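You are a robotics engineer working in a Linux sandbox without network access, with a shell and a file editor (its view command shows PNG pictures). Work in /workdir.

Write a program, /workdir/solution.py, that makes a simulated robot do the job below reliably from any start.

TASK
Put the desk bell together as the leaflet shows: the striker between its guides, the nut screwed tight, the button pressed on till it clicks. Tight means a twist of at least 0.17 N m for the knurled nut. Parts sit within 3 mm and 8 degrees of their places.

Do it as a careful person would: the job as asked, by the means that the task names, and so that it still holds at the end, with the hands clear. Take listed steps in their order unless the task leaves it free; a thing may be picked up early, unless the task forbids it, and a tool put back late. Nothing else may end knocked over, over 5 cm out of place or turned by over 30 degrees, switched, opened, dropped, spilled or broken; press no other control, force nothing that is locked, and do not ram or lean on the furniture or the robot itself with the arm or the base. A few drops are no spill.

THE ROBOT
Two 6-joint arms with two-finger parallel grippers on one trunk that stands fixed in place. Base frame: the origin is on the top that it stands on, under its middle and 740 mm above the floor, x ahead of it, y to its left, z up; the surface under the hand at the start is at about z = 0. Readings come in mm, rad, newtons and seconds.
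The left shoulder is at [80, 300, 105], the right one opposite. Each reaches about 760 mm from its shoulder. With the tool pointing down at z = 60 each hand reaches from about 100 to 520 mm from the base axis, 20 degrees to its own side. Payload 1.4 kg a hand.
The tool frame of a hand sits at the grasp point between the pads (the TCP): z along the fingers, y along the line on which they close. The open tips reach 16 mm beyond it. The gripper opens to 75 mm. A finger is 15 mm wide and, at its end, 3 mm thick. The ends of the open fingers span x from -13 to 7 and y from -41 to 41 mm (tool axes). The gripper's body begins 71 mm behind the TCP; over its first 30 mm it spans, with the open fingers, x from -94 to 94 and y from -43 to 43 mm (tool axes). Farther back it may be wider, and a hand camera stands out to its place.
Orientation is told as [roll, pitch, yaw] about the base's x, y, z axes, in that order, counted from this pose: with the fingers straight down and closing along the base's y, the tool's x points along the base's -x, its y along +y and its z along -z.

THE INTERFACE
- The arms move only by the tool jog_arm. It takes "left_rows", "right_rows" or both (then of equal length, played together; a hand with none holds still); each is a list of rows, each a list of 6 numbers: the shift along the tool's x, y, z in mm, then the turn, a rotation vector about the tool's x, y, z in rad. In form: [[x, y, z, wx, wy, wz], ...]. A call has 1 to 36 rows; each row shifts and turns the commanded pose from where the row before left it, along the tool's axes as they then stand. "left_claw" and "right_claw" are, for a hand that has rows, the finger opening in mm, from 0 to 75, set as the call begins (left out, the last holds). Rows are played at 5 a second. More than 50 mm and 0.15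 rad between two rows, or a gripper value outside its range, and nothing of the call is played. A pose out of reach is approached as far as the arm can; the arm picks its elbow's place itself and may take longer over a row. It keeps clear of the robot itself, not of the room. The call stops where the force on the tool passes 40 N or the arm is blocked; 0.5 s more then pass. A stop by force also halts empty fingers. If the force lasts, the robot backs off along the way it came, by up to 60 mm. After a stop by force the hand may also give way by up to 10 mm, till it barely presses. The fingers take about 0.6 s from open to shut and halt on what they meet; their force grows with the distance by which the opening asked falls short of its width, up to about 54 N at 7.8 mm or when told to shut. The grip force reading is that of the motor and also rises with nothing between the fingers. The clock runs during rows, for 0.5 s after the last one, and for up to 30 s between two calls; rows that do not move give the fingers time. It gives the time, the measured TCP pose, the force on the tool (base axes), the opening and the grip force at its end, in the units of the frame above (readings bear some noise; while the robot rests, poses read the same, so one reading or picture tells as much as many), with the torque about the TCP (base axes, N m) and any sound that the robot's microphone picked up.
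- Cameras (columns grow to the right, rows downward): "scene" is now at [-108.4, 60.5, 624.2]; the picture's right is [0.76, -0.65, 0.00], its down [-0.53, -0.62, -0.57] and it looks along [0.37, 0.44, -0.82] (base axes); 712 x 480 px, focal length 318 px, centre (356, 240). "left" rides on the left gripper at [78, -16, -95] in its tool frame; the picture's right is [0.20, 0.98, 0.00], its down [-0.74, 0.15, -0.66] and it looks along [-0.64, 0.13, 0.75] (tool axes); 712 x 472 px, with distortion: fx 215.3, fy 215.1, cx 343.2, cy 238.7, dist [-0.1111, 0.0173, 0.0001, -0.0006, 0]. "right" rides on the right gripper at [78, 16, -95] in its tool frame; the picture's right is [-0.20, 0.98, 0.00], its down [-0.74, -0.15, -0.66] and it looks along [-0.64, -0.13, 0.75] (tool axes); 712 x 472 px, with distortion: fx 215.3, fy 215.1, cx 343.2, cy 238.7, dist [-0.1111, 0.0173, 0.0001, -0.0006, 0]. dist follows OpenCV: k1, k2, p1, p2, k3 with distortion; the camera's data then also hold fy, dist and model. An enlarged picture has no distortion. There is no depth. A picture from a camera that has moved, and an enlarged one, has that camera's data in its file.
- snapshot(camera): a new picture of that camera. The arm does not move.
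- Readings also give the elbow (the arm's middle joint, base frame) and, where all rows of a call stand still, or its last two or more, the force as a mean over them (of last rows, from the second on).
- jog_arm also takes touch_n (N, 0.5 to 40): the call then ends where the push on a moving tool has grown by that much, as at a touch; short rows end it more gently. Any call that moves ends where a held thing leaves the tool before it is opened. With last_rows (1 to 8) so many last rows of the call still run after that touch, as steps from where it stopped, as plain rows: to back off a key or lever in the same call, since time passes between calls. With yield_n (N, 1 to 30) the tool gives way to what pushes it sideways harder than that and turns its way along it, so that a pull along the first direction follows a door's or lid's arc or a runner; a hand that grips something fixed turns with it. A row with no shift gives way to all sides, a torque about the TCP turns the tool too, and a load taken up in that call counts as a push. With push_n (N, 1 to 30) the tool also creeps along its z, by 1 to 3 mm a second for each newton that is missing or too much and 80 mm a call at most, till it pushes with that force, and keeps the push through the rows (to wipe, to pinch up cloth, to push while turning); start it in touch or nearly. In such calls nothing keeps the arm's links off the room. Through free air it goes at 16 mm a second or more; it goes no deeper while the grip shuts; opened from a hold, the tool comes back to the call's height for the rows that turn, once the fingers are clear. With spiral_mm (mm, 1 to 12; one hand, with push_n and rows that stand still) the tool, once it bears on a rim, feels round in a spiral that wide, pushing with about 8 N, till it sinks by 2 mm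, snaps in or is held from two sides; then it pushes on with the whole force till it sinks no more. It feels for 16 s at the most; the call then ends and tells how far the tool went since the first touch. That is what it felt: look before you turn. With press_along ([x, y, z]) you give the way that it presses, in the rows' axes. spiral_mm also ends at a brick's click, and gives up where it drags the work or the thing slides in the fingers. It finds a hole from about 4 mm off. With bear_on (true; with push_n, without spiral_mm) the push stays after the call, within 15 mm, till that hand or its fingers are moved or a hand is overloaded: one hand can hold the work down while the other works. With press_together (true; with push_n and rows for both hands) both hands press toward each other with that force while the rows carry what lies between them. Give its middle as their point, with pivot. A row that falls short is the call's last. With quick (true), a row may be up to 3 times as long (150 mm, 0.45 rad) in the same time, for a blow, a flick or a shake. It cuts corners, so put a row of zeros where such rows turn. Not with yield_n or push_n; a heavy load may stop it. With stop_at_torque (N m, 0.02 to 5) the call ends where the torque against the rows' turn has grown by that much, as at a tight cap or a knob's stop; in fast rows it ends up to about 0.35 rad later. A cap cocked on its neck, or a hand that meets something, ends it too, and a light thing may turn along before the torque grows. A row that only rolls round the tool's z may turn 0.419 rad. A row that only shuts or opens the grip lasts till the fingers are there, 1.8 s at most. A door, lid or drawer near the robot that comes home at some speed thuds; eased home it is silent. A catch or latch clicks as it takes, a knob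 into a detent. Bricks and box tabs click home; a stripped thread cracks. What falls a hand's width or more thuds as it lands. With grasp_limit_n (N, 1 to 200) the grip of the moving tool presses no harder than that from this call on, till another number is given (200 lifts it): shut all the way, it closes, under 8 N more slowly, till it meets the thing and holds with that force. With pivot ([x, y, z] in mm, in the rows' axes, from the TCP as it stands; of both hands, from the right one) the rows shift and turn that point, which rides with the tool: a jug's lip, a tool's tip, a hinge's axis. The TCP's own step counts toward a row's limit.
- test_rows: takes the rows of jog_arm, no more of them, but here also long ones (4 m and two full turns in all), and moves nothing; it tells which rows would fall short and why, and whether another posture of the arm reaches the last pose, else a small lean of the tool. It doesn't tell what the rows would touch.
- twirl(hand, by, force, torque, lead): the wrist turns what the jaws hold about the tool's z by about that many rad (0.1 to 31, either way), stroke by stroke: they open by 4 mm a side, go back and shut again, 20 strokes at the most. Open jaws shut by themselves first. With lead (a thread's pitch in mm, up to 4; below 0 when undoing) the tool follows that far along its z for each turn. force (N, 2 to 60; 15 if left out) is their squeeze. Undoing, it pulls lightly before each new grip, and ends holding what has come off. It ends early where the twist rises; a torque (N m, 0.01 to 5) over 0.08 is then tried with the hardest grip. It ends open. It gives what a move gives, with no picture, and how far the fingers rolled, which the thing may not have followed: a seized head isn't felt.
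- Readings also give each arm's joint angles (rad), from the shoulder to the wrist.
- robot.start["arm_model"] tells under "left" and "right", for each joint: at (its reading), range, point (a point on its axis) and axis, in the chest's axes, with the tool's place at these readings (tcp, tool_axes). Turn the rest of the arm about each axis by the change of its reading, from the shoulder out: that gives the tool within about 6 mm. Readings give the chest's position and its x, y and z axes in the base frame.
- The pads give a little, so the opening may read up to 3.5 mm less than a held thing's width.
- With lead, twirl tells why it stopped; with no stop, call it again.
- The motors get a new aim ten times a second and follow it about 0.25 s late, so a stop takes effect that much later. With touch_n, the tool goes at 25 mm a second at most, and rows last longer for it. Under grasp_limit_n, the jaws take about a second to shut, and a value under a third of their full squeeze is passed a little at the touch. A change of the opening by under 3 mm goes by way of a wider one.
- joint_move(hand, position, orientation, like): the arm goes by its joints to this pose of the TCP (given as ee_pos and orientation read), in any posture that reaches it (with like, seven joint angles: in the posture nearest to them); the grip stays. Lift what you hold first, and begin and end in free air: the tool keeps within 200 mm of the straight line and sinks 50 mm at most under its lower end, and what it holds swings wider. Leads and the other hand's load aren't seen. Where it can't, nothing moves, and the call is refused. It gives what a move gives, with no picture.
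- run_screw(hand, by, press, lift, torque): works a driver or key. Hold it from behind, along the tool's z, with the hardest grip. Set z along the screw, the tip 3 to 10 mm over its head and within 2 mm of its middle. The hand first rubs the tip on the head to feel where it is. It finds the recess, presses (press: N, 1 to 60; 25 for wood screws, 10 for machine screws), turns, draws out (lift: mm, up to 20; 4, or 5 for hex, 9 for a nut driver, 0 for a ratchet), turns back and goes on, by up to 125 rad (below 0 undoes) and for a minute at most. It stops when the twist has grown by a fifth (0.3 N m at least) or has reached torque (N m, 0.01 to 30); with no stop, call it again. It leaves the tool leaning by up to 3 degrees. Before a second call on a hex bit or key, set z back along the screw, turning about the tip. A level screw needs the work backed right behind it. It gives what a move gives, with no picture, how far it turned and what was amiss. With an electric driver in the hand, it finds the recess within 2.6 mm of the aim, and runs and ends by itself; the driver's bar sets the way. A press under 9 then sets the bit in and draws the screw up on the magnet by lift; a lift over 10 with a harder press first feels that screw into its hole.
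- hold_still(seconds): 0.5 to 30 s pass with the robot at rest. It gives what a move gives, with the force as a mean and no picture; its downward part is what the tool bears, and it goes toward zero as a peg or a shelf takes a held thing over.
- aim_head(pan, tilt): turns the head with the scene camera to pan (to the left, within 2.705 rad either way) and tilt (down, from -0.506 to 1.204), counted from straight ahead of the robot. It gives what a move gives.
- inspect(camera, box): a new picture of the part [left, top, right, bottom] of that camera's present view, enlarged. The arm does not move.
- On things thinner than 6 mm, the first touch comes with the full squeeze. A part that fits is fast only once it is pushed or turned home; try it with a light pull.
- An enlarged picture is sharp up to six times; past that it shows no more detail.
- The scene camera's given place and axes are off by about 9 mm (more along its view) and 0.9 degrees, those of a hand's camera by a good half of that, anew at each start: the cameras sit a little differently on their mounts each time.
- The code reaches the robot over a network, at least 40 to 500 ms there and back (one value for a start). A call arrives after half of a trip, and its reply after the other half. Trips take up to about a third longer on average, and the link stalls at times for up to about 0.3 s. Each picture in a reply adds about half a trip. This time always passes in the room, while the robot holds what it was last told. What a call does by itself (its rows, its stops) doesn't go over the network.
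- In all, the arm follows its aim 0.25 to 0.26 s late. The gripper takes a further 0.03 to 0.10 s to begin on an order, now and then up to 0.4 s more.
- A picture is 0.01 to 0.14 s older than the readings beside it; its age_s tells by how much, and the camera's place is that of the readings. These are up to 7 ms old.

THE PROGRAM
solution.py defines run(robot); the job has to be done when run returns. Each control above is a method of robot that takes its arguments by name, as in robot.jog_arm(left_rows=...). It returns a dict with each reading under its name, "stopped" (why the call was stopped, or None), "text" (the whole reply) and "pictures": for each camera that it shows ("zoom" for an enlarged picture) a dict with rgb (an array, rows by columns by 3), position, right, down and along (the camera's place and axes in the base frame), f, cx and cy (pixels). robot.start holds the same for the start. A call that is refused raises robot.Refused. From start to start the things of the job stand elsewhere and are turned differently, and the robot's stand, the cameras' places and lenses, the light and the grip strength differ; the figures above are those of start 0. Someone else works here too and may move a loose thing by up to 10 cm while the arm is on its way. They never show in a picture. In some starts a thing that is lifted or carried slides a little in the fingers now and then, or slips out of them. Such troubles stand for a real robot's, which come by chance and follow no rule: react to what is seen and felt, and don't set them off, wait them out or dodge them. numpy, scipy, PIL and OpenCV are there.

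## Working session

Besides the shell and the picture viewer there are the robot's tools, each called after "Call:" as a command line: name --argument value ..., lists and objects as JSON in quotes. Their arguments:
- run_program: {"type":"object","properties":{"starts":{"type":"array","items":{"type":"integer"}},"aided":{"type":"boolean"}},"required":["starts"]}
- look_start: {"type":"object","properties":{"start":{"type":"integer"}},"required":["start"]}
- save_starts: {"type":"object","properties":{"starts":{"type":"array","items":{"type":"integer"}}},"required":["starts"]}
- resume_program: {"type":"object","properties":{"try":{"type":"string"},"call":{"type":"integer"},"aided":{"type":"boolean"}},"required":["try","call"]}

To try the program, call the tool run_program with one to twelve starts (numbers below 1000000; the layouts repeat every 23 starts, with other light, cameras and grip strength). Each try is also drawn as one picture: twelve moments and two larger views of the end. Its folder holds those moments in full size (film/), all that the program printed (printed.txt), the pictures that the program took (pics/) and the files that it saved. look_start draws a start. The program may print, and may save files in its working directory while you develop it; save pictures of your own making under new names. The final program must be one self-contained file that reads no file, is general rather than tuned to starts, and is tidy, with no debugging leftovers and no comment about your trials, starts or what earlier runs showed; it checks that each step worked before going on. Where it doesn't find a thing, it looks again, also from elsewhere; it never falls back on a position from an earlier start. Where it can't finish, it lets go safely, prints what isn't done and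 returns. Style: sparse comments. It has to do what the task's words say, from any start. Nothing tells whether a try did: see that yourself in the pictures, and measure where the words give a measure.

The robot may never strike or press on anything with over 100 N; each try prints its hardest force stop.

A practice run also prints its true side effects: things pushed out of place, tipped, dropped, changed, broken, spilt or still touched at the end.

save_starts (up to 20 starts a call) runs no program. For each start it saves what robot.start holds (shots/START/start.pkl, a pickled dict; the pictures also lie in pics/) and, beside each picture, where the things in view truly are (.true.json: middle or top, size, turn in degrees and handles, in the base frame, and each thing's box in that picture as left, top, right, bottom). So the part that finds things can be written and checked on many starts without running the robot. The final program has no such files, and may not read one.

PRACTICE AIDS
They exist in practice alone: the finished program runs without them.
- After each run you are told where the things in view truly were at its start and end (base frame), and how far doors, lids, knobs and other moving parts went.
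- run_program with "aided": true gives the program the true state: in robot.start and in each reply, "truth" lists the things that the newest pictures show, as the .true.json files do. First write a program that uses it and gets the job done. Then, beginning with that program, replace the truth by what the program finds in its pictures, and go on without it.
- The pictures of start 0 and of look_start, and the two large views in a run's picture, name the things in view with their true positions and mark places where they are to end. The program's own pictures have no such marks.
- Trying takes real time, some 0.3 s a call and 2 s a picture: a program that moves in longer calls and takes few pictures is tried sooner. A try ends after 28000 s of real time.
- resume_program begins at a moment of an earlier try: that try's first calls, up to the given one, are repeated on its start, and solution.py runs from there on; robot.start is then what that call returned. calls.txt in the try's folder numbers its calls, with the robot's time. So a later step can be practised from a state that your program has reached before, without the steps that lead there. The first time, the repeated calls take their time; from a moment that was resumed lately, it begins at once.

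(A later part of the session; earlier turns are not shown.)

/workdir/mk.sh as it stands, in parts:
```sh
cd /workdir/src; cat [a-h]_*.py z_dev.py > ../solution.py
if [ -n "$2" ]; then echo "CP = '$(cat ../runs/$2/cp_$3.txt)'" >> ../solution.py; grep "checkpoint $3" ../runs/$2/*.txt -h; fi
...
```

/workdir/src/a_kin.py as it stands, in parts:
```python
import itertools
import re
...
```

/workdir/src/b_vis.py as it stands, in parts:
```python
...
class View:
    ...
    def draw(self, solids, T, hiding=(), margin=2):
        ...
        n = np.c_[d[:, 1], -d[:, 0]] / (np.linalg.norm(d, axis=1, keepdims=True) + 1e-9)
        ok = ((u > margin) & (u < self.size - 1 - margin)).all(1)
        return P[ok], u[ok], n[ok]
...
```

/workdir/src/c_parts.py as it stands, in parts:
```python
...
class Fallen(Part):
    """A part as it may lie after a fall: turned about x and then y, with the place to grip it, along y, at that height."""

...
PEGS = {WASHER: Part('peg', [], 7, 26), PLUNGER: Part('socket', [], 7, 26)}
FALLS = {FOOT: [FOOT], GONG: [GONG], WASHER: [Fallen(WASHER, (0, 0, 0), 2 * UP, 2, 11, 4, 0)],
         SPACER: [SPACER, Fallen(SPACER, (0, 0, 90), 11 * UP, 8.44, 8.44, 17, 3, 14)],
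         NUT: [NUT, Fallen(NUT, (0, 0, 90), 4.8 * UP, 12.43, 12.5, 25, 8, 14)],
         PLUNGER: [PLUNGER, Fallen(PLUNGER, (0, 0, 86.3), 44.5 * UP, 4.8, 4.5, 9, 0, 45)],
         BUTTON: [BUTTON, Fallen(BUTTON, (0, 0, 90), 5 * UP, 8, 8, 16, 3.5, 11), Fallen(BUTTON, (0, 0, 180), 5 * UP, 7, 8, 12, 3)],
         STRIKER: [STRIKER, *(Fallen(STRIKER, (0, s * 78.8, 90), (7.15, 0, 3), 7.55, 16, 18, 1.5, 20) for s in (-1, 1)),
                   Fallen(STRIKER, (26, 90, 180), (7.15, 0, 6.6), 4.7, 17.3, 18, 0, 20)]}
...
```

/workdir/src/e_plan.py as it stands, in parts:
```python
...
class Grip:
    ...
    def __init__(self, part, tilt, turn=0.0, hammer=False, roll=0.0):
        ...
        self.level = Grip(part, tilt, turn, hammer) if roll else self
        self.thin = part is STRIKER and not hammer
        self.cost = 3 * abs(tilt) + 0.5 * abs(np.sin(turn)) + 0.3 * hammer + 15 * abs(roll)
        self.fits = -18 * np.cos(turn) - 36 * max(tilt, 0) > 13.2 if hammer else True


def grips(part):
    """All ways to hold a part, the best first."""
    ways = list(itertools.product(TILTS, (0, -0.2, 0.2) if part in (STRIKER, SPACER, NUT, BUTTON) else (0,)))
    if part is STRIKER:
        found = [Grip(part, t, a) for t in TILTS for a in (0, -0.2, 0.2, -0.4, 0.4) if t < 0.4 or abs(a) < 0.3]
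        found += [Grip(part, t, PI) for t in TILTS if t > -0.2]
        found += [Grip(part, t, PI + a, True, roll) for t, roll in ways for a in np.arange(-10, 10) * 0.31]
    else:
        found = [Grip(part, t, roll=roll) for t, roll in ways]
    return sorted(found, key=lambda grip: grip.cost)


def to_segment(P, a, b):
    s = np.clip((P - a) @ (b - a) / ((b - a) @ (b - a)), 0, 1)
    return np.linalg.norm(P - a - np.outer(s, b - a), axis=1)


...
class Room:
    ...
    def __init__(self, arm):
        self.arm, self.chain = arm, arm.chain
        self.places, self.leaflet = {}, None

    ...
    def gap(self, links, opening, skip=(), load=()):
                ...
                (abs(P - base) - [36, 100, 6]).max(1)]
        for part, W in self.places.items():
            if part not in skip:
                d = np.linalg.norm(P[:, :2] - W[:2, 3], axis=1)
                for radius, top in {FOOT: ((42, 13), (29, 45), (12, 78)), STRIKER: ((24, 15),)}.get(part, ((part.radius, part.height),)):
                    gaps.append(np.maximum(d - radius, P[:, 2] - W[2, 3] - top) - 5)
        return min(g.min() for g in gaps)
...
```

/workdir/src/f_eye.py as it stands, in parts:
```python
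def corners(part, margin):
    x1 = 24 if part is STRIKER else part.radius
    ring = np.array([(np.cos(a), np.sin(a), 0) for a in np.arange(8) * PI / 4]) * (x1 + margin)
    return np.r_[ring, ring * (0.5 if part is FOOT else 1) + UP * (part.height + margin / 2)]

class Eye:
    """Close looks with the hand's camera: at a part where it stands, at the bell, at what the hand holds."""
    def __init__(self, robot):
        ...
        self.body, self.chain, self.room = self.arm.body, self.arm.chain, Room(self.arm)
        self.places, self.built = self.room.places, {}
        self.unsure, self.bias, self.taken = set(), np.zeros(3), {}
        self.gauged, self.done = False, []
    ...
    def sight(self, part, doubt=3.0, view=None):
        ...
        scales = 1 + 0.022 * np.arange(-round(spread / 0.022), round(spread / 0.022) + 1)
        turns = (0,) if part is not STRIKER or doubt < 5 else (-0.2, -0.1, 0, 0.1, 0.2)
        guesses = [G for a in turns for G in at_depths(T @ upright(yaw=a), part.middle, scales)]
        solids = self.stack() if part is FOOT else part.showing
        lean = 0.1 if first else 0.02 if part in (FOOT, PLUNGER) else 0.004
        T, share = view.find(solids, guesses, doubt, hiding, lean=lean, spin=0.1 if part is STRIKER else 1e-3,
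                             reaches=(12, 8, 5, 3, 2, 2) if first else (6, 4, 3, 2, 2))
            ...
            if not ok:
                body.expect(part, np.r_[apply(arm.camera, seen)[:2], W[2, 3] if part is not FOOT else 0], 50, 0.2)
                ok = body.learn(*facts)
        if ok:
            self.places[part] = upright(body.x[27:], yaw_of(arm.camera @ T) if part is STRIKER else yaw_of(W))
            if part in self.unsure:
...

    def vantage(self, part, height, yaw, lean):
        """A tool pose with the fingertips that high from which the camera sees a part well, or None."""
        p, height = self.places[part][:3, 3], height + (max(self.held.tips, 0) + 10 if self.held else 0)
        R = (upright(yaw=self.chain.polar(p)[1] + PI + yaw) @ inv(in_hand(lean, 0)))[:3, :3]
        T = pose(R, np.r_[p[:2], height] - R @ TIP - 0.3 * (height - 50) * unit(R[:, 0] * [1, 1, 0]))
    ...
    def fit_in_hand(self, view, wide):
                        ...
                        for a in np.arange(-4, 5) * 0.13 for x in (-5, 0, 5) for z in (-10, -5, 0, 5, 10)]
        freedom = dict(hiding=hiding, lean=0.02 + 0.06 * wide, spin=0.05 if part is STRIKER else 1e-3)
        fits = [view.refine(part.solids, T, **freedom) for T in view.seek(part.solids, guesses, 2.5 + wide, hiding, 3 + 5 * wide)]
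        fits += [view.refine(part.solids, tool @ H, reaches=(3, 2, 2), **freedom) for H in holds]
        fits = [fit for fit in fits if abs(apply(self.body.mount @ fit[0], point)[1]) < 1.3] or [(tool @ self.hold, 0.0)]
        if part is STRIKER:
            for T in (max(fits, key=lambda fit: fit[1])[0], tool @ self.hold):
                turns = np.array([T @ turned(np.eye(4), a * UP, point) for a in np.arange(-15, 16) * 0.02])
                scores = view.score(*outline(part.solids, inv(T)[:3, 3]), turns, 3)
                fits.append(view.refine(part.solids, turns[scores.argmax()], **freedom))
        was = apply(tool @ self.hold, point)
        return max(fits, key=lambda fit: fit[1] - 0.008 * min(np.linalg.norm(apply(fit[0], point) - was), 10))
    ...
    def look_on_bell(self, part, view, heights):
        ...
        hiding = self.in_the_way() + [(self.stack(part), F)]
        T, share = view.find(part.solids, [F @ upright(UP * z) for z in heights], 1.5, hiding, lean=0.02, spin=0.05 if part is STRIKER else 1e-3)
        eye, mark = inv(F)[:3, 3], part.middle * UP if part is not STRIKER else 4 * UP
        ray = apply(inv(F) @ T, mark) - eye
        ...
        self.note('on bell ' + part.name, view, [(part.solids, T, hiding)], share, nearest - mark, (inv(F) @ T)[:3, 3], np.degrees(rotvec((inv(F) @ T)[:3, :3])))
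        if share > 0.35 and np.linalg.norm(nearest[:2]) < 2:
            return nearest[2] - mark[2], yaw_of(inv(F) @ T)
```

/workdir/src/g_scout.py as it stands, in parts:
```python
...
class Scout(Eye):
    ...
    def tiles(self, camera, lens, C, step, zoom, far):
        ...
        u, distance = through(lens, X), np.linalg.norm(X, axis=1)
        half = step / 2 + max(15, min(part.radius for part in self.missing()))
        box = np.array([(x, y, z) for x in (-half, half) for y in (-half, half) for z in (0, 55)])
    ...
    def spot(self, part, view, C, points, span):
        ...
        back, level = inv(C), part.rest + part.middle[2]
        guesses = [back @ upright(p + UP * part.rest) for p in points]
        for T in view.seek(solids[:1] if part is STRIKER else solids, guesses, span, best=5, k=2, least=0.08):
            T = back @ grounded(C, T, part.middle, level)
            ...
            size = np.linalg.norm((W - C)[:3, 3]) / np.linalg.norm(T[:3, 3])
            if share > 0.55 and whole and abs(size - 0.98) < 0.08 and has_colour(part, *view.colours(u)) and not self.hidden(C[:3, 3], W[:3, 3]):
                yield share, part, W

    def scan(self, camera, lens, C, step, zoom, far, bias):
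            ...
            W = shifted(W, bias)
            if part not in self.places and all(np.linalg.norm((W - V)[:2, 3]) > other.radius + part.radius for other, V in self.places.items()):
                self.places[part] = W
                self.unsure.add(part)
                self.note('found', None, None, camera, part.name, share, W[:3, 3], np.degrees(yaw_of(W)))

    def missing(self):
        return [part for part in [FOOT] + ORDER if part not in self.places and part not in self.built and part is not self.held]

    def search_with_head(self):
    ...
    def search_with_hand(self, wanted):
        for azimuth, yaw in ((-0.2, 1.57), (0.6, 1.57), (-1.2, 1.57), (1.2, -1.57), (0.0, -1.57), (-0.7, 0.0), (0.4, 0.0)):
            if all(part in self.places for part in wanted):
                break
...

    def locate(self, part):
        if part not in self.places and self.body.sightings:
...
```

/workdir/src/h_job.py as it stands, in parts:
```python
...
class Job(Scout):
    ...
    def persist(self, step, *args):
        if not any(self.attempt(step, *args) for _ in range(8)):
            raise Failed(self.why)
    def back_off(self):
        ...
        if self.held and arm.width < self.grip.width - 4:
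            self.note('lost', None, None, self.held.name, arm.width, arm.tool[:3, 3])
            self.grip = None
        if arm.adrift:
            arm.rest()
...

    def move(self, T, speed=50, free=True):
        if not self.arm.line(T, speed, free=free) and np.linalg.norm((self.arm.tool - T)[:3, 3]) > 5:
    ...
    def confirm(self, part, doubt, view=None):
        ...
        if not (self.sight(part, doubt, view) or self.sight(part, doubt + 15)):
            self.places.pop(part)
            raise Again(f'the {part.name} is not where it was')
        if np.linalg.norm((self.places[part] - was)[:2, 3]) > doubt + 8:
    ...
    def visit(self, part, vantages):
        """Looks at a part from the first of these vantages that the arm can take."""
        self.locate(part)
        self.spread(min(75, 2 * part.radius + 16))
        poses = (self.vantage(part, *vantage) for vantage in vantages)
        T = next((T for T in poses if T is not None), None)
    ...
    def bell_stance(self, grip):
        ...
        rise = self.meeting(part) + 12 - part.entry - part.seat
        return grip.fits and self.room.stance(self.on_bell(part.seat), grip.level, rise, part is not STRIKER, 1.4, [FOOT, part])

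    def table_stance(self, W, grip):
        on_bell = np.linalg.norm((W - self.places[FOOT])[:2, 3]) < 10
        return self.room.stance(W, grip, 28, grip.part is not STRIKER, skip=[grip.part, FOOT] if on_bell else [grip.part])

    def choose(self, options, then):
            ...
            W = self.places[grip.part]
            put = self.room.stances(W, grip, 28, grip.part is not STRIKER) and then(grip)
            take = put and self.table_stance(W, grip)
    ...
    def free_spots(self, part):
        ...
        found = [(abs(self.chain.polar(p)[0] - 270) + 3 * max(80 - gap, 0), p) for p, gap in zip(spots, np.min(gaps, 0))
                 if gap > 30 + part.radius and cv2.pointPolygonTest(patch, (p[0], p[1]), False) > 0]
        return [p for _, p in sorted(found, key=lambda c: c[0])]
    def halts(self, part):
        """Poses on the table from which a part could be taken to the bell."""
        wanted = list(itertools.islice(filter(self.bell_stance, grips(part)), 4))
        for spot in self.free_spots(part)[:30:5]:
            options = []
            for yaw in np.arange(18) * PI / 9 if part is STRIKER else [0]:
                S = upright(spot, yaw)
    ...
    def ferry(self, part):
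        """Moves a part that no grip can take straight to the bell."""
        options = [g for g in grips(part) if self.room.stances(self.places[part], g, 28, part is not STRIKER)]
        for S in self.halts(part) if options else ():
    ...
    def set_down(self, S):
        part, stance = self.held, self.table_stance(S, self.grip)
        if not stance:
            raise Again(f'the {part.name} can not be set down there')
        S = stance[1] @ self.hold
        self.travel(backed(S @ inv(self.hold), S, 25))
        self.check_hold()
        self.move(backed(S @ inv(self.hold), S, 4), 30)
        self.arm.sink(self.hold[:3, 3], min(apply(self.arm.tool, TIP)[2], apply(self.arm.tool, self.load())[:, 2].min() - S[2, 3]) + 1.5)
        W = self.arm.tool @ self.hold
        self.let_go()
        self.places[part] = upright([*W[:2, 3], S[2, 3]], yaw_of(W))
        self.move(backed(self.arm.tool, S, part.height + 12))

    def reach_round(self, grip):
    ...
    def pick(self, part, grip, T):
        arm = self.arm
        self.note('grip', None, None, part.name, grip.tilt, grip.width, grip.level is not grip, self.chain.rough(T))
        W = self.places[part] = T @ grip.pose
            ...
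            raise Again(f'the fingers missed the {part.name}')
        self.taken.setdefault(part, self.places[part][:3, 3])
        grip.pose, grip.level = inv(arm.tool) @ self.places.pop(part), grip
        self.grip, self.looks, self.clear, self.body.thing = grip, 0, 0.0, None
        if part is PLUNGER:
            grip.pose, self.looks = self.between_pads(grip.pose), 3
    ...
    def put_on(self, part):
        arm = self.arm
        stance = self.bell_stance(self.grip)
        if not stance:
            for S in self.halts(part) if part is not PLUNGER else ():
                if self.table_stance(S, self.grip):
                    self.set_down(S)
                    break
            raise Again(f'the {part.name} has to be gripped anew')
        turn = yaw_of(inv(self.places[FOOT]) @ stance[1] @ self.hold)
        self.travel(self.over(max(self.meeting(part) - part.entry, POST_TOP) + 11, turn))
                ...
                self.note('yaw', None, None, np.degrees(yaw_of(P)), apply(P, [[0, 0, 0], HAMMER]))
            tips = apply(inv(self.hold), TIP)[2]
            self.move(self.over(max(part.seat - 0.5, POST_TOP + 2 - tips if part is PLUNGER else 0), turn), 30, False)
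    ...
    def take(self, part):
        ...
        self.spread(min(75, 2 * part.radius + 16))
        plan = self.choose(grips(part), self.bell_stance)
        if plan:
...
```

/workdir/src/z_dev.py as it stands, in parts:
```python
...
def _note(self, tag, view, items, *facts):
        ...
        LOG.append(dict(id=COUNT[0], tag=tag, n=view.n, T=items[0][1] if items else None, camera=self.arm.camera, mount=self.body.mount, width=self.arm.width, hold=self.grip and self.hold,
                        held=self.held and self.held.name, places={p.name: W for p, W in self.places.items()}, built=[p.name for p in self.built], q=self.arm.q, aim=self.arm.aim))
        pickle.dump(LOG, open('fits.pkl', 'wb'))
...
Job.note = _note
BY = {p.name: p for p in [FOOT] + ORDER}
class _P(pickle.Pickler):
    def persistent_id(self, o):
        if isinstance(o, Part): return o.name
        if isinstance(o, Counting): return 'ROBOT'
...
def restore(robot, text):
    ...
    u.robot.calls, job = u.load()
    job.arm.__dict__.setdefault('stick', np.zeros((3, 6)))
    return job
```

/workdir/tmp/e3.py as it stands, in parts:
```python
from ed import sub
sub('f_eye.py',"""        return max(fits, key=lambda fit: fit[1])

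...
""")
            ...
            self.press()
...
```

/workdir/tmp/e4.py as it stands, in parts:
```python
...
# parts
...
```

```bash
cd /workdir && ls runs/054_start251 | head -60; ls runs/054_start251/pics | tail -5; grep -n "" runs/054_start251/log.txt | sed -n '30,70p' | cut -c1-190; cat tmp/crop.py; cat tmp/f1.py
```

```text
calls.txt
cp_beforestriker.txt
film
film.png
fits.pkl
log.txt
o001_leaflet.jpg
o002_leaflet.jpg
o003_fingers.jpg
o004_foot.jpg
o005_foot.jpg
o006_foot.jpg
o007_foot.jpg
o008_foot.jpg
o009_foot.jpg
o010_foot.jpg
o011_foot.jpg
o012_striker.jpg
o013_striker.jpg
o014_striker.jpg
o015_striker.jpg
o016_striker.jpg
o017_held_striker.jpg
o018_held_striker.jpg
o019_held_striker.jpg
o020_foot.jpg
o021_held_striker.jpg
o022_foot.jpg
o023_held_striker.jpg
o024_foot.jpg
o025_leaflet.jpg
pics
printed.txt
solution.py
269_zoom.png
270_zoom.json
270_zoom.png
271_zoom.json
271_zoom.png
30: 100.9 [16] striker 0.718 True [352.3  599.5    0.01] -24.866 moved [ 0.24 -0.01  0.  ] sur 23.043 scale 1.004
31: 100.9 miss [ 0.36 -0.17 -0.28] -0.155
32: 100.9 before [ 0.43  0.01 -0.28]
33: 104.2 shut 17.100 16.300
34: 104.2 [17] held striker 0.740 d [ 0.33 -0.18  0.1 ] [0.6  0.96 0.24] y -0.097 scale 1.002
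35: 106.8 [18] held striker 0.768 d [ 0.13 -0.01  0.21] [-0.38 -0.03 -0.34] y -0.120 scale 1.002
36: 119.3 [19] held striker 0.758 d [ 0.19 -0.07  0.31] [ 0.17 -0.08  0.41] y -0.112 scale 1.003
37: 119.3 [20] foot 0.835 True [270.97 246.37   0.05] 135.335 moved [0.71 0.07 0.04] sur 0.877 scale 1.002
38: 122.1 [21] held striker 0.754 d [ 0.09 -0.01  0.13] [ 0.01 -0.03 -0.03] y -0.110 scale 1.001
39: 122.1 [22] foot 0.835 True [270.68 246.94   0.03] 135.305 moved [-0.29  0.56 -0.02] sur 5.650 scale 1.000
40: 122.1 aside [ 1.1  -0.54] gap 4.709 lean [ 0.05 -0.01]
41: 137.8 centred [-1.9   1.23]
42: 137.8 [23] held striker 0.761 d [-0.11  0.01 -0.09] [0.13 0.24 0.33] y -0.064 scale 0.999
43: 137.8 [24] foot 0.849 True [270.97 246.87   0.04] 135.258 moved [ 0.28 -0.06  0.01] sur 2.146 scale 1.000
44: 137.8 aside [-1.33  1.13] gap 4.633 lean [-0.61  0.57]
45: 145.0 SOUND/STOP jog_arm None stopped in row 4 (left hand): the held thing left the tool; the commanded pose is now the measured one
46: 145.0 TEXT jog_arm ['stopped in row 4 (left hand): the held thing left the tool; the commanded pose is now the measured one']
47: 147.2 centred [0.13 0.03]
48: 147.2 AGAIN the striker is not held as it was
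49: 147.2 lost striker 0.000 [271.92 246.1   76.14]
50: 165.7 [25] leaflet 0.612 [490.29 169.91]
51:FAILED the striker is not to be found
exec(open('tmp/rep.py').read())
from view import mont
run=sys.argv[1]; p=np.array(eval(sys.argv[2]),float); first=int(sys.argv[3]); out=[];lab=[]
for f in zooms(run):
    if int(f.split('/')[-1][:3])<first: continue
    m=json.load(open(f[:-4]+'.json')); C=camera_pose(m); X=apply(inv(C),p)
    if X[2]<10: continue
    u=np.array([m['cx'],m['cy']])+m['f']*X[:2]/X[2]; im=np.array(Image.open(f).convert('RGB'))
    if (u>0).all() and u[0]<im.shape[1] and u[1]<im.shape[0]:
        r=int(55*m['f']/X[2]); im=cv2.copyMakeBorder(im,r,r,r,r,0)[int(u[1]):int(u[1])+2*r,int(u[0]):int(u[0])+2*r]
        out.append(cv2.resize(im,(400,400),interpolation=cv2.INTER_CUBIC)); lab.append(f.split('/')[-1])
print(lab); mont(out[:12],'tmp/ov.png',4,1,lab[:12],1.3)
exec(open('tmp/rep.py').read())
for p,ways in FALLS.items():
    for w in ways:
        if w.whole is w: continue
        P=np.concatenate([s.edges(np.array(e,float))[0] for s in w.solids for e in ((900,0,5),(0,900,5),(1,0,900))])
        i,j=P[:,1].argmin(),P[:,1].argmax()
        print(p.name,'min',P.min(0),'max',P.max(0),'up',w.pose[:3,2],'contacts',P[i],P[j],[round(s.edges(np.array([900,0,5.]))[0][:,2].min(),2) for s in w.solids])
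```

```bash
cd /workdir && cat > tmp/e5.py <<'EOF'
from ed import sub
# parts
sub('c_parts.py', '''    """A part as it may lie after a fall: turned about x and then y, with the place to grip it, along y, at that height."""''',
 '''    """A part as it may lie after a fall: turned about y, z and y (degrees), with the place to grip it at that level."""''')
sub('c_parts.py', '''FALLS = {FOOT: [FOOT], GONG: [GONG], WASHER: [Fallen(WASHER, (0, 0, 0), 2 * UP, 2, 11, 4, 0)],
         SPACER: [SPACER, Fallen(''', '''FALLS = {WASHER: [Fallen(WASHER, (0, 0, 0), 2 * UP, 2, 11, 4, 0)],
         SPACER: [Fallen(''')
sub('c_parts.py', 'NUT: [NUT, Fallen', 'NUT: [Fallen')
sub('c_parts.py', 'PLUNGER: [PLUNGER, Fallen', 'PLUNGER: [Fallen')
sub('c_parts.py', 'BUTTON: [BUTTON, Fallen', 'BUTTON: [Fallen')
sub('c_parts.py', 'STRIKER: [STRIKER, *(', 'STRIKER: [*(')
sub('a_kin.py', 'import itertools', 'import copy\nimport itertools')
# plan
sub('e_plan.py', "self.thin = part is STRIKER and not hammer", "self.thin = not hammer and (part is STRIKER or part.tips == 0 and part.whole is not part)")
sub('e_plan.py', '''if hammer else True

''', '''if hammer else True

    def restated(self):
        """The same hold, told for the upright part."""
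        grip = copy.copy(self)
        if self.part is not self.part.whole:
            grip.part, grip.pose, grip.point = self.part.whole, self.pose @ self.part.pose, apply(inv(self.part.pose), self.point)
            grip.level = grip
        return grip

    def pads(self):
        return np.array([(x, s * self.width / 2, z) for x, z in PAD for s in (-1, 1)])

    def height(self, T, level=0.0):
        """How far the tool can sink from T before the fingers meet the table or the part meets that level."""
        rim = outline(self.part.solids, apply(inv(self.pose), [0, 1e3, 0]))[0]
        return min(apply(T, self.pads())[:, 2].min(), apply(T @ self.pose, rim)[:, 2].min() - level)

''')
sub('e_plan.py', '''    else:
        found = [Grip(part, t, roll=roll) for t, roll in ways]''', '''    else:
        found = [Grip(part, t, a, roll=roll) for t, roll in ways for a in ((0,) if part.round else (0, PI))]''')
sub('e_plan.py', "self.places, self.leaflet = {}, None", "self.places, self.built, self.leaflet, self.margin = {}, {}, None, 5")
sub('e_plan.py', '''                for radius, top in {FOOT: ((42, 13), (29, 45), (12, 78)), STRIKER: ((24, 15),)}.get(part, ((part.radius, part.height),)):
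                    gaps.append(np.maximum(d - radius, P[:, 2] - W[2, 3] - top) - 5)''',
'''                for radius, top in bell if part is FOOT else [(part.reach, part.height)]:
                    gaps.append(np.maximum(d - radius, P[:, 2] - W[2, 3] - top) - self.margin)''')
sub('e_plan.py', '''        for part, W in self.places.items():
            if part not in skip:''', '''        bell = [(42, 6), (39, 13), (24, 19), (8, POST_TOP)] + [(part.reach, part.height + z) for part, z in self.built.items()]
        for part, W in self.places.items():
            if part not in skip:''')
# eye
sub('f_eye.py', '''    x1 = 24 if part is STRIKER else part.radius
    ring = np.array([(np.cos(a), np.sin(a), 0) for a in np.arange(8) * PI / 4]) * (x1 + margin)''',
'''    ring = np.array([(np.cos(a), np.sin(a), 0) for a in np.arange(8) * PI / 4]) * (part.reach + margin)''')
sub('f_eye.py', '''self.places, self.built = self.room.places, {}
        self.unsure, self.bias''', '''self.places, self.built = self.room.places, self.room.built
        self.unsure, self.strays, self.bias''')
sub('f_eye.py', "= set(), np.zeros(3), {}", "= set(), {}, np.zeros(3), {}")
sub('f_eye.py', '''        turns = (0,) if part is not STRIKER or doubt < 5 else (-0.2, -0.1, 0, 0.1, 0.2)''',
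'''        turns = [0] if part.round or doubt < 5 else np.arange(-2, 3) * 2.4 / part.reach''')
sub('f_eye.py', '''        lean = 0.1 if first else 0.02 if part in (FOOT, PLUNGER) else 0.004
        T, share = view.find(solids, guesses, doubt, hiding, lean=lean, spin=0.1 if part is STRIKER else 1e-3,''',
'''        stray = part.whole in self.strays
        lean = 0.1 if first else 0.02 if part in (FOOT, PLUNGER) or stray else 0.004
        T, share = view.find(solids, guesses, doubt, hiding, lean=lean, spin=1e-3 if part.round else 0.1,''')
sub('f_eye.py', '''                body.expect(part, np.r_[apply(arm.camera, seen)[:2], W[2, 3] if part is not FOOT else 0], 50, 0.2)
''', '''                p = apply(arm.camera, seen) - point
                raised = stray and p[2] > part.rest + 4
                body.expect(part, np.r_[p[:2], p[2] if raised else part.rest], 50, 2 if raised else 0.2)
''')
sub('f_eye.py', "yaw_of(arm.camera @ T) if part is STRIKER else yaw_of(W))", "yaw_of(W if part.round else arm.camera @ T))")
sub('f_eye.py', '''    def vantage(self, part, height, yaw, lean):
        """A tool pose with the fingertips that high from which the camera sees a part well, or None."""
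        p, height = self.places[part][:3, 3], height + (max(self.held.tips, 0) + 10 if self.held else 0)
''', '''    def vantage(self, p, part, height, yaw, lean):
        """A tool pose with the fingertips that high from which the camera sees a part at p well, or None."""
        height += max(self.held.tips, 0) + 10 if self.held else 0
''')
sub('f_eye.py', "spin=0.05 if part is STRIKER else 1e-3)\n        fits", "spin=1e-3 if part.round else 0.05)\n        fits")
sub('f_eye.py', '''        if part is STRIKER:
            for T in (max(fits, key=lambda fit: fit[1])[0], tool @ self.hold):
                turns = np.array([T @ turned(np.eye(4), a * UP, point) for a in np.arange(-15, 16) * 0.02])
                scores = view.score(*outline(part.solids, inv(T)[:3, 3]), turns, 3)
                fits.append(view.refine(part.solids, turns[scores.argmax()], **freedom))
''', '''        if not part.round:
            for T in (max(fits, key=lambda fit: fit[1])[0], tool @ self.hold):
                fits.append(view.refine(part.solids, view.swivel(part.solids, T, point), **freedom))
''')
sub('f_eye.py', '''        T, share = view.find(part.solids, [F @ upright(UP * z) for z in heights], 1.5, hiding, lean=0.02, spin=0.05 if part is STRIKER else 1e-3)
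''', '''        guesses, stray = [F @ upright(UP * z) for z in heights], part in self.strays
        if stray and part is STRIKER:
            guesses = [by_hammer(view, view.find(part.solids[:1], guesses, 1.5, hiding)[0])]
        T, share = view.find(part.solids, guesses, 1.5, hiding, lean=0.02 + 0.05 * stray, spin=1e-3 if part.round else 0.05)
''')
sub('f_eye.py', "if share > 0.35 and np.linalg.norm(nearest[:2]) < 2:", "if share > 0.35 + 0.2 * stray and np.linalg.norm(nearest[:2]) < 2:")
sub('f_eye.py', '''class Eye:''', '''def by_hammer(view, T):
    """The striker's pose, given its ring's, turned to where the picture shows its hammer."""
    yaws = np.arange(48) * PI / 24
    hammer = outline(STRIKER.solids[1:], inv(T)[:3, 3])
    scores = view.score(*hammer, np.array([T @ upright(rot(a * UP) @ HAMMER - HAMMER) for a in yaws]), 2)
    return T @ upright(yaw=yaws[scores.argmax()])


class Eye:''')
EOF
./py tmp/e5.py && sed -n 75,86p src/c_parts.py
```

```text
    if part.whole is PLUNGER and part is not PLUNGER:
        return True
    part = part.whole
    if part in (WASHER, PLUNGER):
        return red > 0.4 if part is WASHER else ground > 0.4 and red < 0.3
    if part in (STRIKER, NUT):
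        return warm > 0.4 and red < 0.4 and ground < 0.45
    low, high = {FOOT: (-3, -0.4), BUTTON: (-3, -0.85), GONG: (-0.75, 0.3), SPACER: (-0.7, 0.3)}[part]
    return low < light < high and abs(warm) < 0.2 and ground < 0.45


def leaflet():
```

```bash
cd /workdir && cat > tmp/e6.py <<'EOF'
from ed import sub
sub('e_plan.py', "self.places, self.built, self.leaflet, self.margin = {}, {}, None, 5", "self.places, self.built, self.strays, self.leaflet = {}, {}, set(), None")
sub('e_plan.py', "- self.margin)", "- margin)")
sub('e_plan.py', '''        for part, W in self.places.items():
            if part not in skip:''', '''        margin = 1 if any(part.whole in self.strays for part in skip) else 5
        for part, W in self.places.items():
            if part not in skip:''')
sub('f_eye.py', '''self.places, self.built = self.room.places, self.room.built
        self.unsure, self.strays, self.bias''', '''self.places, self.built, self.strays = self.room.places, self.room.built, self.room.strays
        self.unsure, self.traces, self.bias''')
# scout
sub('g_scout.py', "min(part.radius for part in self.missing()))", "min(part.radius for part in self.missing()),\n                              *(part.reach for part in self.missing() if part.whole in self.strays))")
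sub('g_scout.py', '''        guesses = [back @ upright(p + UP * part.rest) for p in points]
''', '''        stray, lying = part.whole in self.strays, not part.round and part is not STRIKER
        yaws = np.arange(0, 2 * PI, 5 / part.reach) if lying else [0]
        guesses = [back @ upright(p + UP * part.rest, yaw) for p in points for yaw in yaws]
''')
sub('g_scout.py', '''                yaws = np.arange(48) * PI / 24
                hammer = outline(solids[1:], inv(T)[:3, 3])
                scores = view.score(*hammer, np.array([T @ upright(rot(a * UP) @ HAMMER - HAMMER) for a in yaws]), 2)
                T = T @ upright(yaw=yaws[scores.argmax()])
            T, share = view.refine(solids, T, lean=0.02, spin=0.1 if part is STRIKER else 1e-3, reaches=(4, 3, 2, 2))
''', '''                T = by_hammer(view, T)
            elif lying:
                T = view.seek(solids, [T @ upright(yaw=a * yaws[1] / 3) for a in range(-3, 4)], 4, best=1, k=2)[0]
            T, share = view.refine(solids, T, lean=0.02, spin=1e-3 if part.round else 0.1, reaches=(4, 3, 2, 2))
''')
sub('g_scout.py', '''            if share > 0.55 and whole and abs(size - 0.98) < 0.08 and has_colour(part, *view.colours(u)) and not self.hidden(C[:3, 3], W[:3, 3]):
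''', '''            if stray and share > 0.5: self.note('match', view, [(solids, T)], part.name, part.height, share, W[:3, 3], whole, size, np.array(view.colours(u)))
            if share > 0.55 and whole and abs(size - 0.98) < 0.08 + 0.04 * stray and has_colour(part, *view.colours(u)) and not self.hidden(C[:3, 3], W[:3, 3]):
''')
sub('g_scout.py', '''            if part not in self.places and all(np.linalg.norm((W - V)[:2, 3]) > other.radius + part.radius for other, V in self.places.items()):
                self.places[part] = W
                self.unsure.add(part)
                self.note('found', None, None, camera, part.name, share,''', '''            if not self.found(part.whole) and all(np.linalg.norm((W - V)[:2, 3]) > self.berth(part, other) for other, V in self.places.items()):
                self.places[part] = W
                self.unsure.add(part)
                self.note('found', None, None, camera, part.name, part.height, share,''')
sub('g_scout.py', '''    def missing(self):
        return [part for part in [FOOT] + ORDER if part not in self.places and part not in self.built and part is not self.held]
''', '''    def berth(self, part, other):
        """How near to another thing's axis a part can be."""
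        if part.whole not in self.strays:
            return other.radius + part.radius
        return 3 + (other.radius if other is not FOOT else GONG.radius if GONG in self.built else 9)

    def found(self, part):
        return next((form for form in self.places if form.whole is part), None)

    def missing(self):
        """The parts without a place, in each way that they may stand or lie."""
        forms = []
        for part in [FOOT] + ORDER:
            if not self.found(part) and part not in self.built and not (self.held and self.held.whole is part):
                forms += [part] * (PEGS.get(part) not in self.places) + FALLS.get(part, []) * (part in self.strays)
        return forms
''')
sub('g_scout.py', "if all(part in self.places for part in wanted):", "if all(map(self.found, wanted)):")
s = open('/workdir/src/g_scout.py').read()
s = s[:s.index('    def locate(self, part):')] + '''    def search_round(self, part, p):
        for yaw, lean in ((0, 0.1), (1.3, 0.1), (-1.3, 0.1), (0, -0.3), (0, 0.5)):
            self.spread(5)
            T = self.vantage(p, part, 125, yaw, lean)
            if T is not None:
                self.travel(T)
                self.scan('left', self.arm.lens, self.arm.camera, 40, 4, 330, np.zeros(3))
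            if self.found(part):
                break

    def locate(self, part):
        """The part as it stands or lies. It is looked for where it last was, then everywhere, then as a fallen one."""
        if not self.found(part) and part in self.traces:
            self.search_round(part, self.traces[part])
        if not self.found(part):
            self.search_with_head()
            self.search_with_hand([part])
        if not self.found(part) and part in FALLS and part not in self.strays:
            self.strays.add(part)
            return self.locate(part)
        if not self.found(part):
            raise Failed(f'the {part.name} is not to be found')
        return self.found(part)
'''
open('/workdir/src/g_scout.py', 'w').write(s)
# job
sub('h_job.py', "for _ in range(8)):", "for _ in range(14)):")
sub('h_job.py', '''            self.note('lost', None, None, self.held.name, arm.width, arm.tool[:3, 3])
            self.grip = None
''', '''            self.note('lost', None, None, self.held.name, arm.width, arm.tool[:3, 3])
            self.lose()
''')
sub('h_job.py', '''    def move(self, T''', '''    def near(self, thing, p):
        return thing in self.places and np.linalg.norm(self.places[thing][:2, 3] - p[:2]) < 10

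    def lose(self):
        """Enters where a part that has left the fingers may have come down."""
        part, p = self.held.whole, apply(self.arm.tool @ self.hold, UP * self.held.entry)
        self.grip, self.traces[part] = None, p
        self.strays.add(part)
        if self.near(FOOT, p):
            self.built[part] = part.seat + 5 * (part is NUT)
        elif self.near(PEGS.get(part), p):
            self.places[part] = shifted(self.places[PEGS[part]], UP * part.rest)

    def move(self, T''')
sub('h_job.py', "            self.places.pop(part)\n            raise Again(f'the {part.name} is not where", "            self.traces[part.whole] = self.places.pop(part)[:3, 3]\n            raise Again(f'the {part.name} is not where")
sub('h_job.py', '''        self.locate(part)
        self.spread(min(75, 2 * part.radius + 16))
        poses = (self.vantage(part, *vantage) for''', '''        self.locate(part.whole)
        self.spread(min(75, 2 * part.radius + 16))
        poses = (self.vantage(self.places[part][:3, 3], part, *vantage) for''')
sub('h_job.py', "rise, part is not STRIKER, 1.4,", "rise, part.round, 1.4,")
sub('h_job.py', '''        on_bell = np.linalg.norm((W - self.places[FOOT])[:2, 3]) < 10
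        return self.room.stance(W, grip, 28, grip.part is not STRIKER, skip=[grip.part, FOOT] if on_bell else [grip.part])
''', '''        under = [thing for thing in (FOOT, *PEGS.values()) if self.near(thing, W[:3, 3])]
        return self.room.stance(W, grip, 28, grip.part.round, skip=[grip.part] + under)

    def righting(self, grip):
        """A stance for letting go of a fallen part so that it tips upright, or from its head onto its side."""
        part, options = grip.part, []
        for tilt in TILTS:
            H, release = in_hand(tilt, 0), copy.copy(grip)
            up = (inv(H) @ grip.pose @ part.pose)[2, 2]
            gain = lean_of(part.pose) - np.arccos(abs(up) if part.whole in (SPACER, NUT) else up)
            if gain > 1.05:
                release.pose = in_hand(tilt, -grip.height(inv(H)))
                stances = (self.room.stance(upright(spot), release, 28, True, skip=[part]) for spot in self.free_spots(part)[:30:6])
                options += [(cost + 8 * (PI / 2 - gain), T) for cost, T in itertools.islice(filter(None, stances), 1)]
        return min(options, key=lambda c: c[0], default=None)

    def onward(self, grip):
        """The stance that follows on a pick; a fallen part that can't stand by itself goes straight to the bell."""
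        part = grip.part.whole
        return self.bell_stance(grip.restated()) if grip.part is part or part in PEGS else self.righting(grip)
''')
sub('h_job.py', "28, grip.part is not STRIKER) and", "28, grip.part.round) and")
sub('h_job.py', "if gap > 30 + part.radius and", "if gap > 25 + part.reach and")
sub('h_job.py', "filter(self.bell_stance, grips(part))", "filter(self.onward, grips(part))")
sub('h_job.py', "for yaw in np.arange(18) * PI / 9 if part is STRIKER else [0]:", "for yaw in [0] if part.round else np.arange(18) * PI / 9:")
sub('h_job.py', "g, 28, part is not STRIKER)]", "g, 28, part.round)]")
sub('h_job.py', '''        part, stance = self.held, self.table_stance(S, self.grip)
        if not stance:
            raise Again(f'the {part.name} can not be set down there')
        S = stance[1] @ self.hold
        self.travel(backed(S @ inv(self.hold), S, 25))
        self.check_hold()
        self.move(backed(S @ inv(self.hold), S, 4), 30)
        self.arm.sink(self.hold[:3, 3], min(apply(self.arm.tool, TIP)[2], apply(self.arm.tool, self.load())[:, 2].min() - S[2, 3]) + 1.5)
        W = self.arm.tool @ self.hold
        self.let_go()
        self.places[part] = upright([*W[:2, 3], S[2, 3]], yaw_of(W))
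        self.move(backed(self.arm.tool, S, part.height + 12))
''', '''        stance = self.table_stance(S, self.grip)
        if not stance:
            raise Again(f'the {self.held.name} can not be set down there')
        self.lower(stance[1], S[2, 3])

    def lower(self, T, level=0.0):
        """Takes the tool to T, lowers the held part to that level, lets go and draws back."""
        arm, part, S, floor = self.arm, self.held, T @ self.hold, upright(UP * level)
        self.travel(backed(T, floor, 25))
        self.check_hold()
        self.move(backed(S @ inv(self.hold), floor, 4), 30)
        arm.sink(self.hold[:3, 3], self.grip.height(arm.tool, level) + 1.5)
        W = arm.tool @ self.hold
        self.let_go()
        self.traces[part.whole] = W[:3, 3]
        if lean_of(W) < 0.5:
            self.places[part] = upright([*W[:2, 3], level], yaw_of(W))
        self.move(backed(arm.tool, floor, part.height + 12))
''')
sub('h_job.py', '''        self.taken.setdefault(part, self.places[part][:3, 3])
''', '''        self.taken.setdefault(part, self.places[part][:3, 3])
        if part in PEGS and not self.near(FOOT, W[:3, 3]):
            self.places[PEGS[part]] = upright(self.places[part][:3, 3] * [1, 1, 0])
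''')
sub('h_job.py', '''        stance = self.bell_stance(self.grip)
        if not stance:
            for S in self.halts(part) if part is not PLUNGER else ():
                if self.table_stance(S, self.grip):
                    self.set_down(S)
                    break
            raise Again(f'the {part.name} has to be gripped anew')
''', '''        stance = self.onward(self.grip)
        if not stance:
            S = next((S for S in self.halts(self.held) if self.table_stance(S, self.grip)), None)
            if S is not None and self.held is not PLUNGER:
                self.set_down(S)
            raise Again(f'the {part.name} has to be gripped anew')
        if self.held is not part and part not in PEGS:
            self.lower(stance[1])
            raise Again(f'the {part.name} had to be stood up')
        self.grip = self.grip.restated()
''')
sub('h_job.py', "tips = apply(inv(self.hold), TIP)[2]", "tips = apply(inv(self.hold), self.grip.pads())[:, 2].min()")
sub('h_job.py', '''        self.locate(part)
        if part in self.unsure:''', '''        part = self.locate(part)
        if part in self.unsure:''')
sub('h_job.py', "self.choose(grips(part), self.bell_stance)", "self.choose(grips(part), self.onward)")
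sub('h_job.py', "part.name, grip.tilt, grip.width", "part.name, part.height, grip.tilt, grip.width")
# dev
sub('z_dev.py', "BY = {p.name: p for p in [FOOT] + ORDER}", """BY = {p.name: p for p in [FOOT] + ORDER + list(PEGS.values())}
BY.update({p.name + str(i): f for p in FALLS for i, f in enumerate(FALLS[p])})
NAME = {id(p): k for k, p in BY.items()}""")
sub('z_dev.py', "if isinstance(o, Part): return o.name", "if isinstance(o, Part): return NAME[id(o)]")
sub('z_dev.py', "held=self.held and self.held.name, places={p.name: W", "held=self.held and NAME[id(self.held)], places={NAME[id(p)]: W")
sub('z_dev.py', "    job.arm.__dict__.setdefault('stick', np.zeros((3, 6)))\n", """    if not hasattr(job, 'traces'):
        job.traces, job.strays = {}, set()
        job.room.built, job.room.strays = job.built, job.strays
""")
EOF
./py tmp/e6.py && sh mk.sh t9.py 054_start251 beforestriker && grep -n "checkpoint" runs/054_start251/log.txt
```

```text
checkpoint beforestriker after call 70
23:checkpoint beforestriker after call 70
```

```bash
cd /workdir && cat > tmp/e7.py <<'EOF'
from ed import sub
sub('f_eye.py', '''                raised = stray and p[2] > part.rest + 4
                body.expect(part, np.r_[p[:2], p[2] if raised else part.rest], 50, 2 if raised else 0.2)
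''', '''                raised = stray and p[2] > 4
                body.expect(part, np.r_[p[:2], p[2] if raised else 0 if stray or part is FOOT else W[2, 3]], 50, 2 if raised else 0.2)
''')
sub('h_job.py', '''        if part in PEGS and not self.near(FOOT, W[:3, 3]):
            self.places[PEGS[part]] = upright(self.places[part][:3, 3] * [1, 1, 0])
''', '''        if part in PEGS:
            self.places.setdefault(PEGS[part], upright(self.taken[part] * [1, 1, 0]))
''')
sub('h_job.py', "for spot in self.free_spots(part)[:30:5]:", "for spot in self.free_spots(part)[:30:5] if part is not PLUNGER else ():")
sub('h_job.py', "if S is not None and self.held is not PLUNGER:", "if S is not None:")
EOF
./py tmp/e7.py && cat > src/t13.py <<'EOF'
def run(robot):
    job = restore(robot, CP) if 'CP' in globals() else Job(Counting(robot))
    _scan = Job.scan
    def scan(self, *a):
        t = time.time(); _scan(self, *a); print('scan took', round(time.time() - t, 1))
    Job.scan = scan
    try:
        job.persist(job.fit, ORDER[len(job.done)])
        print('DONE')
    except (Failed, robot.Refused) as why:
        print('FAILED', why)
    except Exception:
        print('Error', traceback.format_exc())
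    job.leave()
EOF
sh mk.sh t13.py 054_start251 beforestriker
```

```text
checkpoint beforestriker after call 70
```

Call:
resume_program --try "054_start251" --call 70

```text
start 251: the program ran to its end; ended at 141 s after 49 calls; force stops 0; side effects: none; picture: runs/055_start251/film.png
truly, at the start (base frame, mm): bell foot middle [311.0, 268.0, 28.0], turned 136.0 degrees; bell striker middle [356.0, 585.0, 8.0], turned -26.0 degrees; bell spacer middle [264.0, 363.0, 11.0], turned -169.0 degrees; fibre washer middle [471.0, 441.0, 16.0], turned -143.0 degrees; bell gong middle [330.0, 452.0, 14.0], turned 163.0 degrees; bell plunger middle [551.0, 501.0, 36.0], turned -143.0 degrees; knurled nut middle [355.0, 347.0, 5.0], turned 81.0 degrees; bell button middle [195.0, 292.0, 6.0], turned -112.0 degrees; bell parts board middle [511.0, 471.0, 13.0], turned -143.0 degrees
truly, at the end (base frame, mm): bell foot middle [263.0, 241.0, 28.0], turned 135.0 degrees; bell striker middle [258.0, 245.0, 21.0], turned 135.0 degrees; bell spacer middle [264.0, 363.0, 11.0], turned -169.0 degrees; fibre washer middle [471.0, 441.0, 16.0], turned -143.0 degrees; bell gong middle [330.0, 452.0, 14.0], turned 163.0 degrees; bell plunger middle [551.0, 501.0, 36.0], turned -143.0 degrees; knurled nut middle [355.0, 347.0, 5.0], turned 81.0 degrees; bell button middle [195.0, 292.0, 6.0], turned -112.0 degrees; bell leaflet middle [488.0, 156.0, 133.0], turned -128.0 degrees; bell parts board middle [511.0, 471.0, 13.0], turned -143.0 degrees
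DONE
```

```bash
cd /workdir && cat > src/t14.py <<'EOF'
def drop(job, mode, rng):
    arm, part = job.arm, job.held
    if mode == 'post' or mode == 'on':
        stance = job.bell_stance(job.grip)
        turn = yaw_of(inv(job.places[FOOT]) @ stance[1] @ job.hold)
        job.travel(job.over(max(job.meeting(part) - part.entry, POST_TOP) + 11, turn))
        job.look_at_work(8)
        if mode == 'on':
            job.thread(part, turn + (rng.uniform(-0.8, 0.8) if part is STRIKER else 0) * 0)
            if part is STRIKER: job.move(job.over(44, turn + rng.choice([-1, 1]) * rng.uniform(0.2, 0.6)))
        else:
            a = rng.uniform(0, 7)
            job.move(shifted(job.over(job.meeting(part) - part.entry + 6, turn), rng.uniform(2, 6) * np.array([np.cos(a), np.sin(a), 0])))
    else:
        p = job.free_spots(part)[rng.integers(0, 25)] if mode != 'board' else (job.taken.get(WASHER, None) if WASHER in job.taken else job.places[WASHER][:3, 3]) * 0.6 + 0.4 * (job.taken[PLUNGER] if PLUNGER in job.taken else job.places[PLUNGER][:3, 3])
        for _ in range(200):
            lean = {'air': rng.uniform(0.6, 1.2), 'flat': 0.1, 'board': rng.uniform(0, 1), 'head': 1.5}[mode]
            a = rng.uniform(0, 7)
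            T = pose(rot(lean * np.array([np.cos(a), np.sin(a), 0])) @ rot(UP * rng.uniform(0, 7)), np.r_[p[:2], 90 if mode != 'head' else 130]) @ inv(job.hold)
            q = job.chain.rough(T)
            if arm.slack(q) > 0.05 and job.room.free(q, load=job.load()): break
        job.travel(T)
    print('DROP', part.name, mode, (arm.tool @ job.hold)[:3, 3])
    arm.grip(job.grip.width + 25, 4)
    arm.grip(0, 8)
    r = job.robot.snapshot(camera='scene')
    for t in (r.get('truth') or {}).get('things', []) if isinstance(r.get('truth'), dict) else r.get('truth') or []:
        if part.name in t['name']: print('TRUTH', t['name'], t.get('centre'), t.get('size'), t.get('yaw'))
    raise Again('dropped')
def run(robot):
    job = restore(robot, CP) if 'CP' in globals() else Job(Counting(robot))
    plan = PLAN if 'PLAN' in globals() else None
    rng = np.random.default_rng(SEED if 'SEED' in globals() else int(abs(robot.start['left_ee_pos'][0]) * 10))
    _scan, _put, _attempt = Job.scan, Job.put_on, Job.attempt
    def scan(self, *a):
        t = time.time(); _scan(self, *a); print('scan took', round(time.time() - t, 1))
    def put_on(self, part):
        if self.held is part and plan.get(part.name) and (self.bell_stance(self.grip) or plan[part.name][0] not in ('post', 'on')):
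            drop(self, plan[part.name].pop(0), rng)
        _put(self, part)
    def persist(self, step, *args):
        if not any(self.attempt(step, *args) for _ in range(30)): raise Failed(self.why)
    Job.scan, Job.put_on, Job.persist = scan, put_on, persist
    if 'UPTO' in globals():
        _mark = Job.mark
        def mark(self, name):
            _mark(self, name)
            if name == 'before' + UPTO: raise Failed('as planned')
        Job.mark = mark
    try:
        job.work()
        print('DONE')
    except (Failed, robot.Refused) as why:
        print('FAILED', why)
    except Exception:
        print('Error', traceback.format_exc())
    job.leave()
EOF
cat > mkd.sh <<'EOF'
# usage: sh mkd.sh "PLAN=...;SEED=..;UPTO=.." [RUNDIR CHECKPOINT]
sh /workdir/mk.sh t14.py $2 $3; echo "$1" >> /workdir/solution.py
EOF
sh mkd.sh "PLAN={'striker':['post','air']};SEED=1;UPTO='spacer'" 054_start251 beforestriker
```

```text
checkpoint beforestriker after call 70
```

Call:
resume_program --try "054_start251" --call 70 --aided true

```text
start 251: the program ran to its end; ended at 390 s after 227 calls; force stops 0; side effects: none; picture: runs/056_start251/film.png
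truly, at the start (base frame, mm): bell foot middle [311.0, 268.0, 28.0], turned 136.0 degrees; bell striker middle [356.0, 585.0, 8.0], turned -26.0 degrees; bell spacer middle [264.0, 363.0, 11.0], turned -169.0 degrees; fibre washer middle [471.0, 441.0, 16.0], turned -143.0 degrees; bell gong middle [330.0, 452.0, 14.0], turned 163.0 degrees; bell plunger middle [551.0, 501.0, 36.0], turned -143.0 degrees; knurled nut middle [355.0, 347.0, 5.0], turned 81.0 degrees; bell button middle [195.0, 292.0, 6.0], turned -112.0 degrees; bell parts board middle [511.0, 471.0, 13.0], turned -143.0 degrees
truly, at the end (base frame, mm): bell foot middle [264.0, 240.0, 28.0], turned 135.0 degrees; bell striker middle [76.0, -8.0, 8.0], turned 90.0 degrees; bell spacer middle [264.0, 363.0, 11.0], turned -169.0 degrees; knurled nut middle [355.0, 347.0, 5.0], turned 81.0 degrees; bell button middle [195.0, 292.0, 6.0], turned -112.0 degrees; printer hood middle [-95.0, -187.0, 40.0], turned -135.0 degrees; ribbon cassette middle [-173.0, -95.0, 14.0], turned -135.0 degrees; bell leaflet middle [488.0, 156.0, 133.0], turned -128.0 degrees
FAILED the arm was stopped on its way
```

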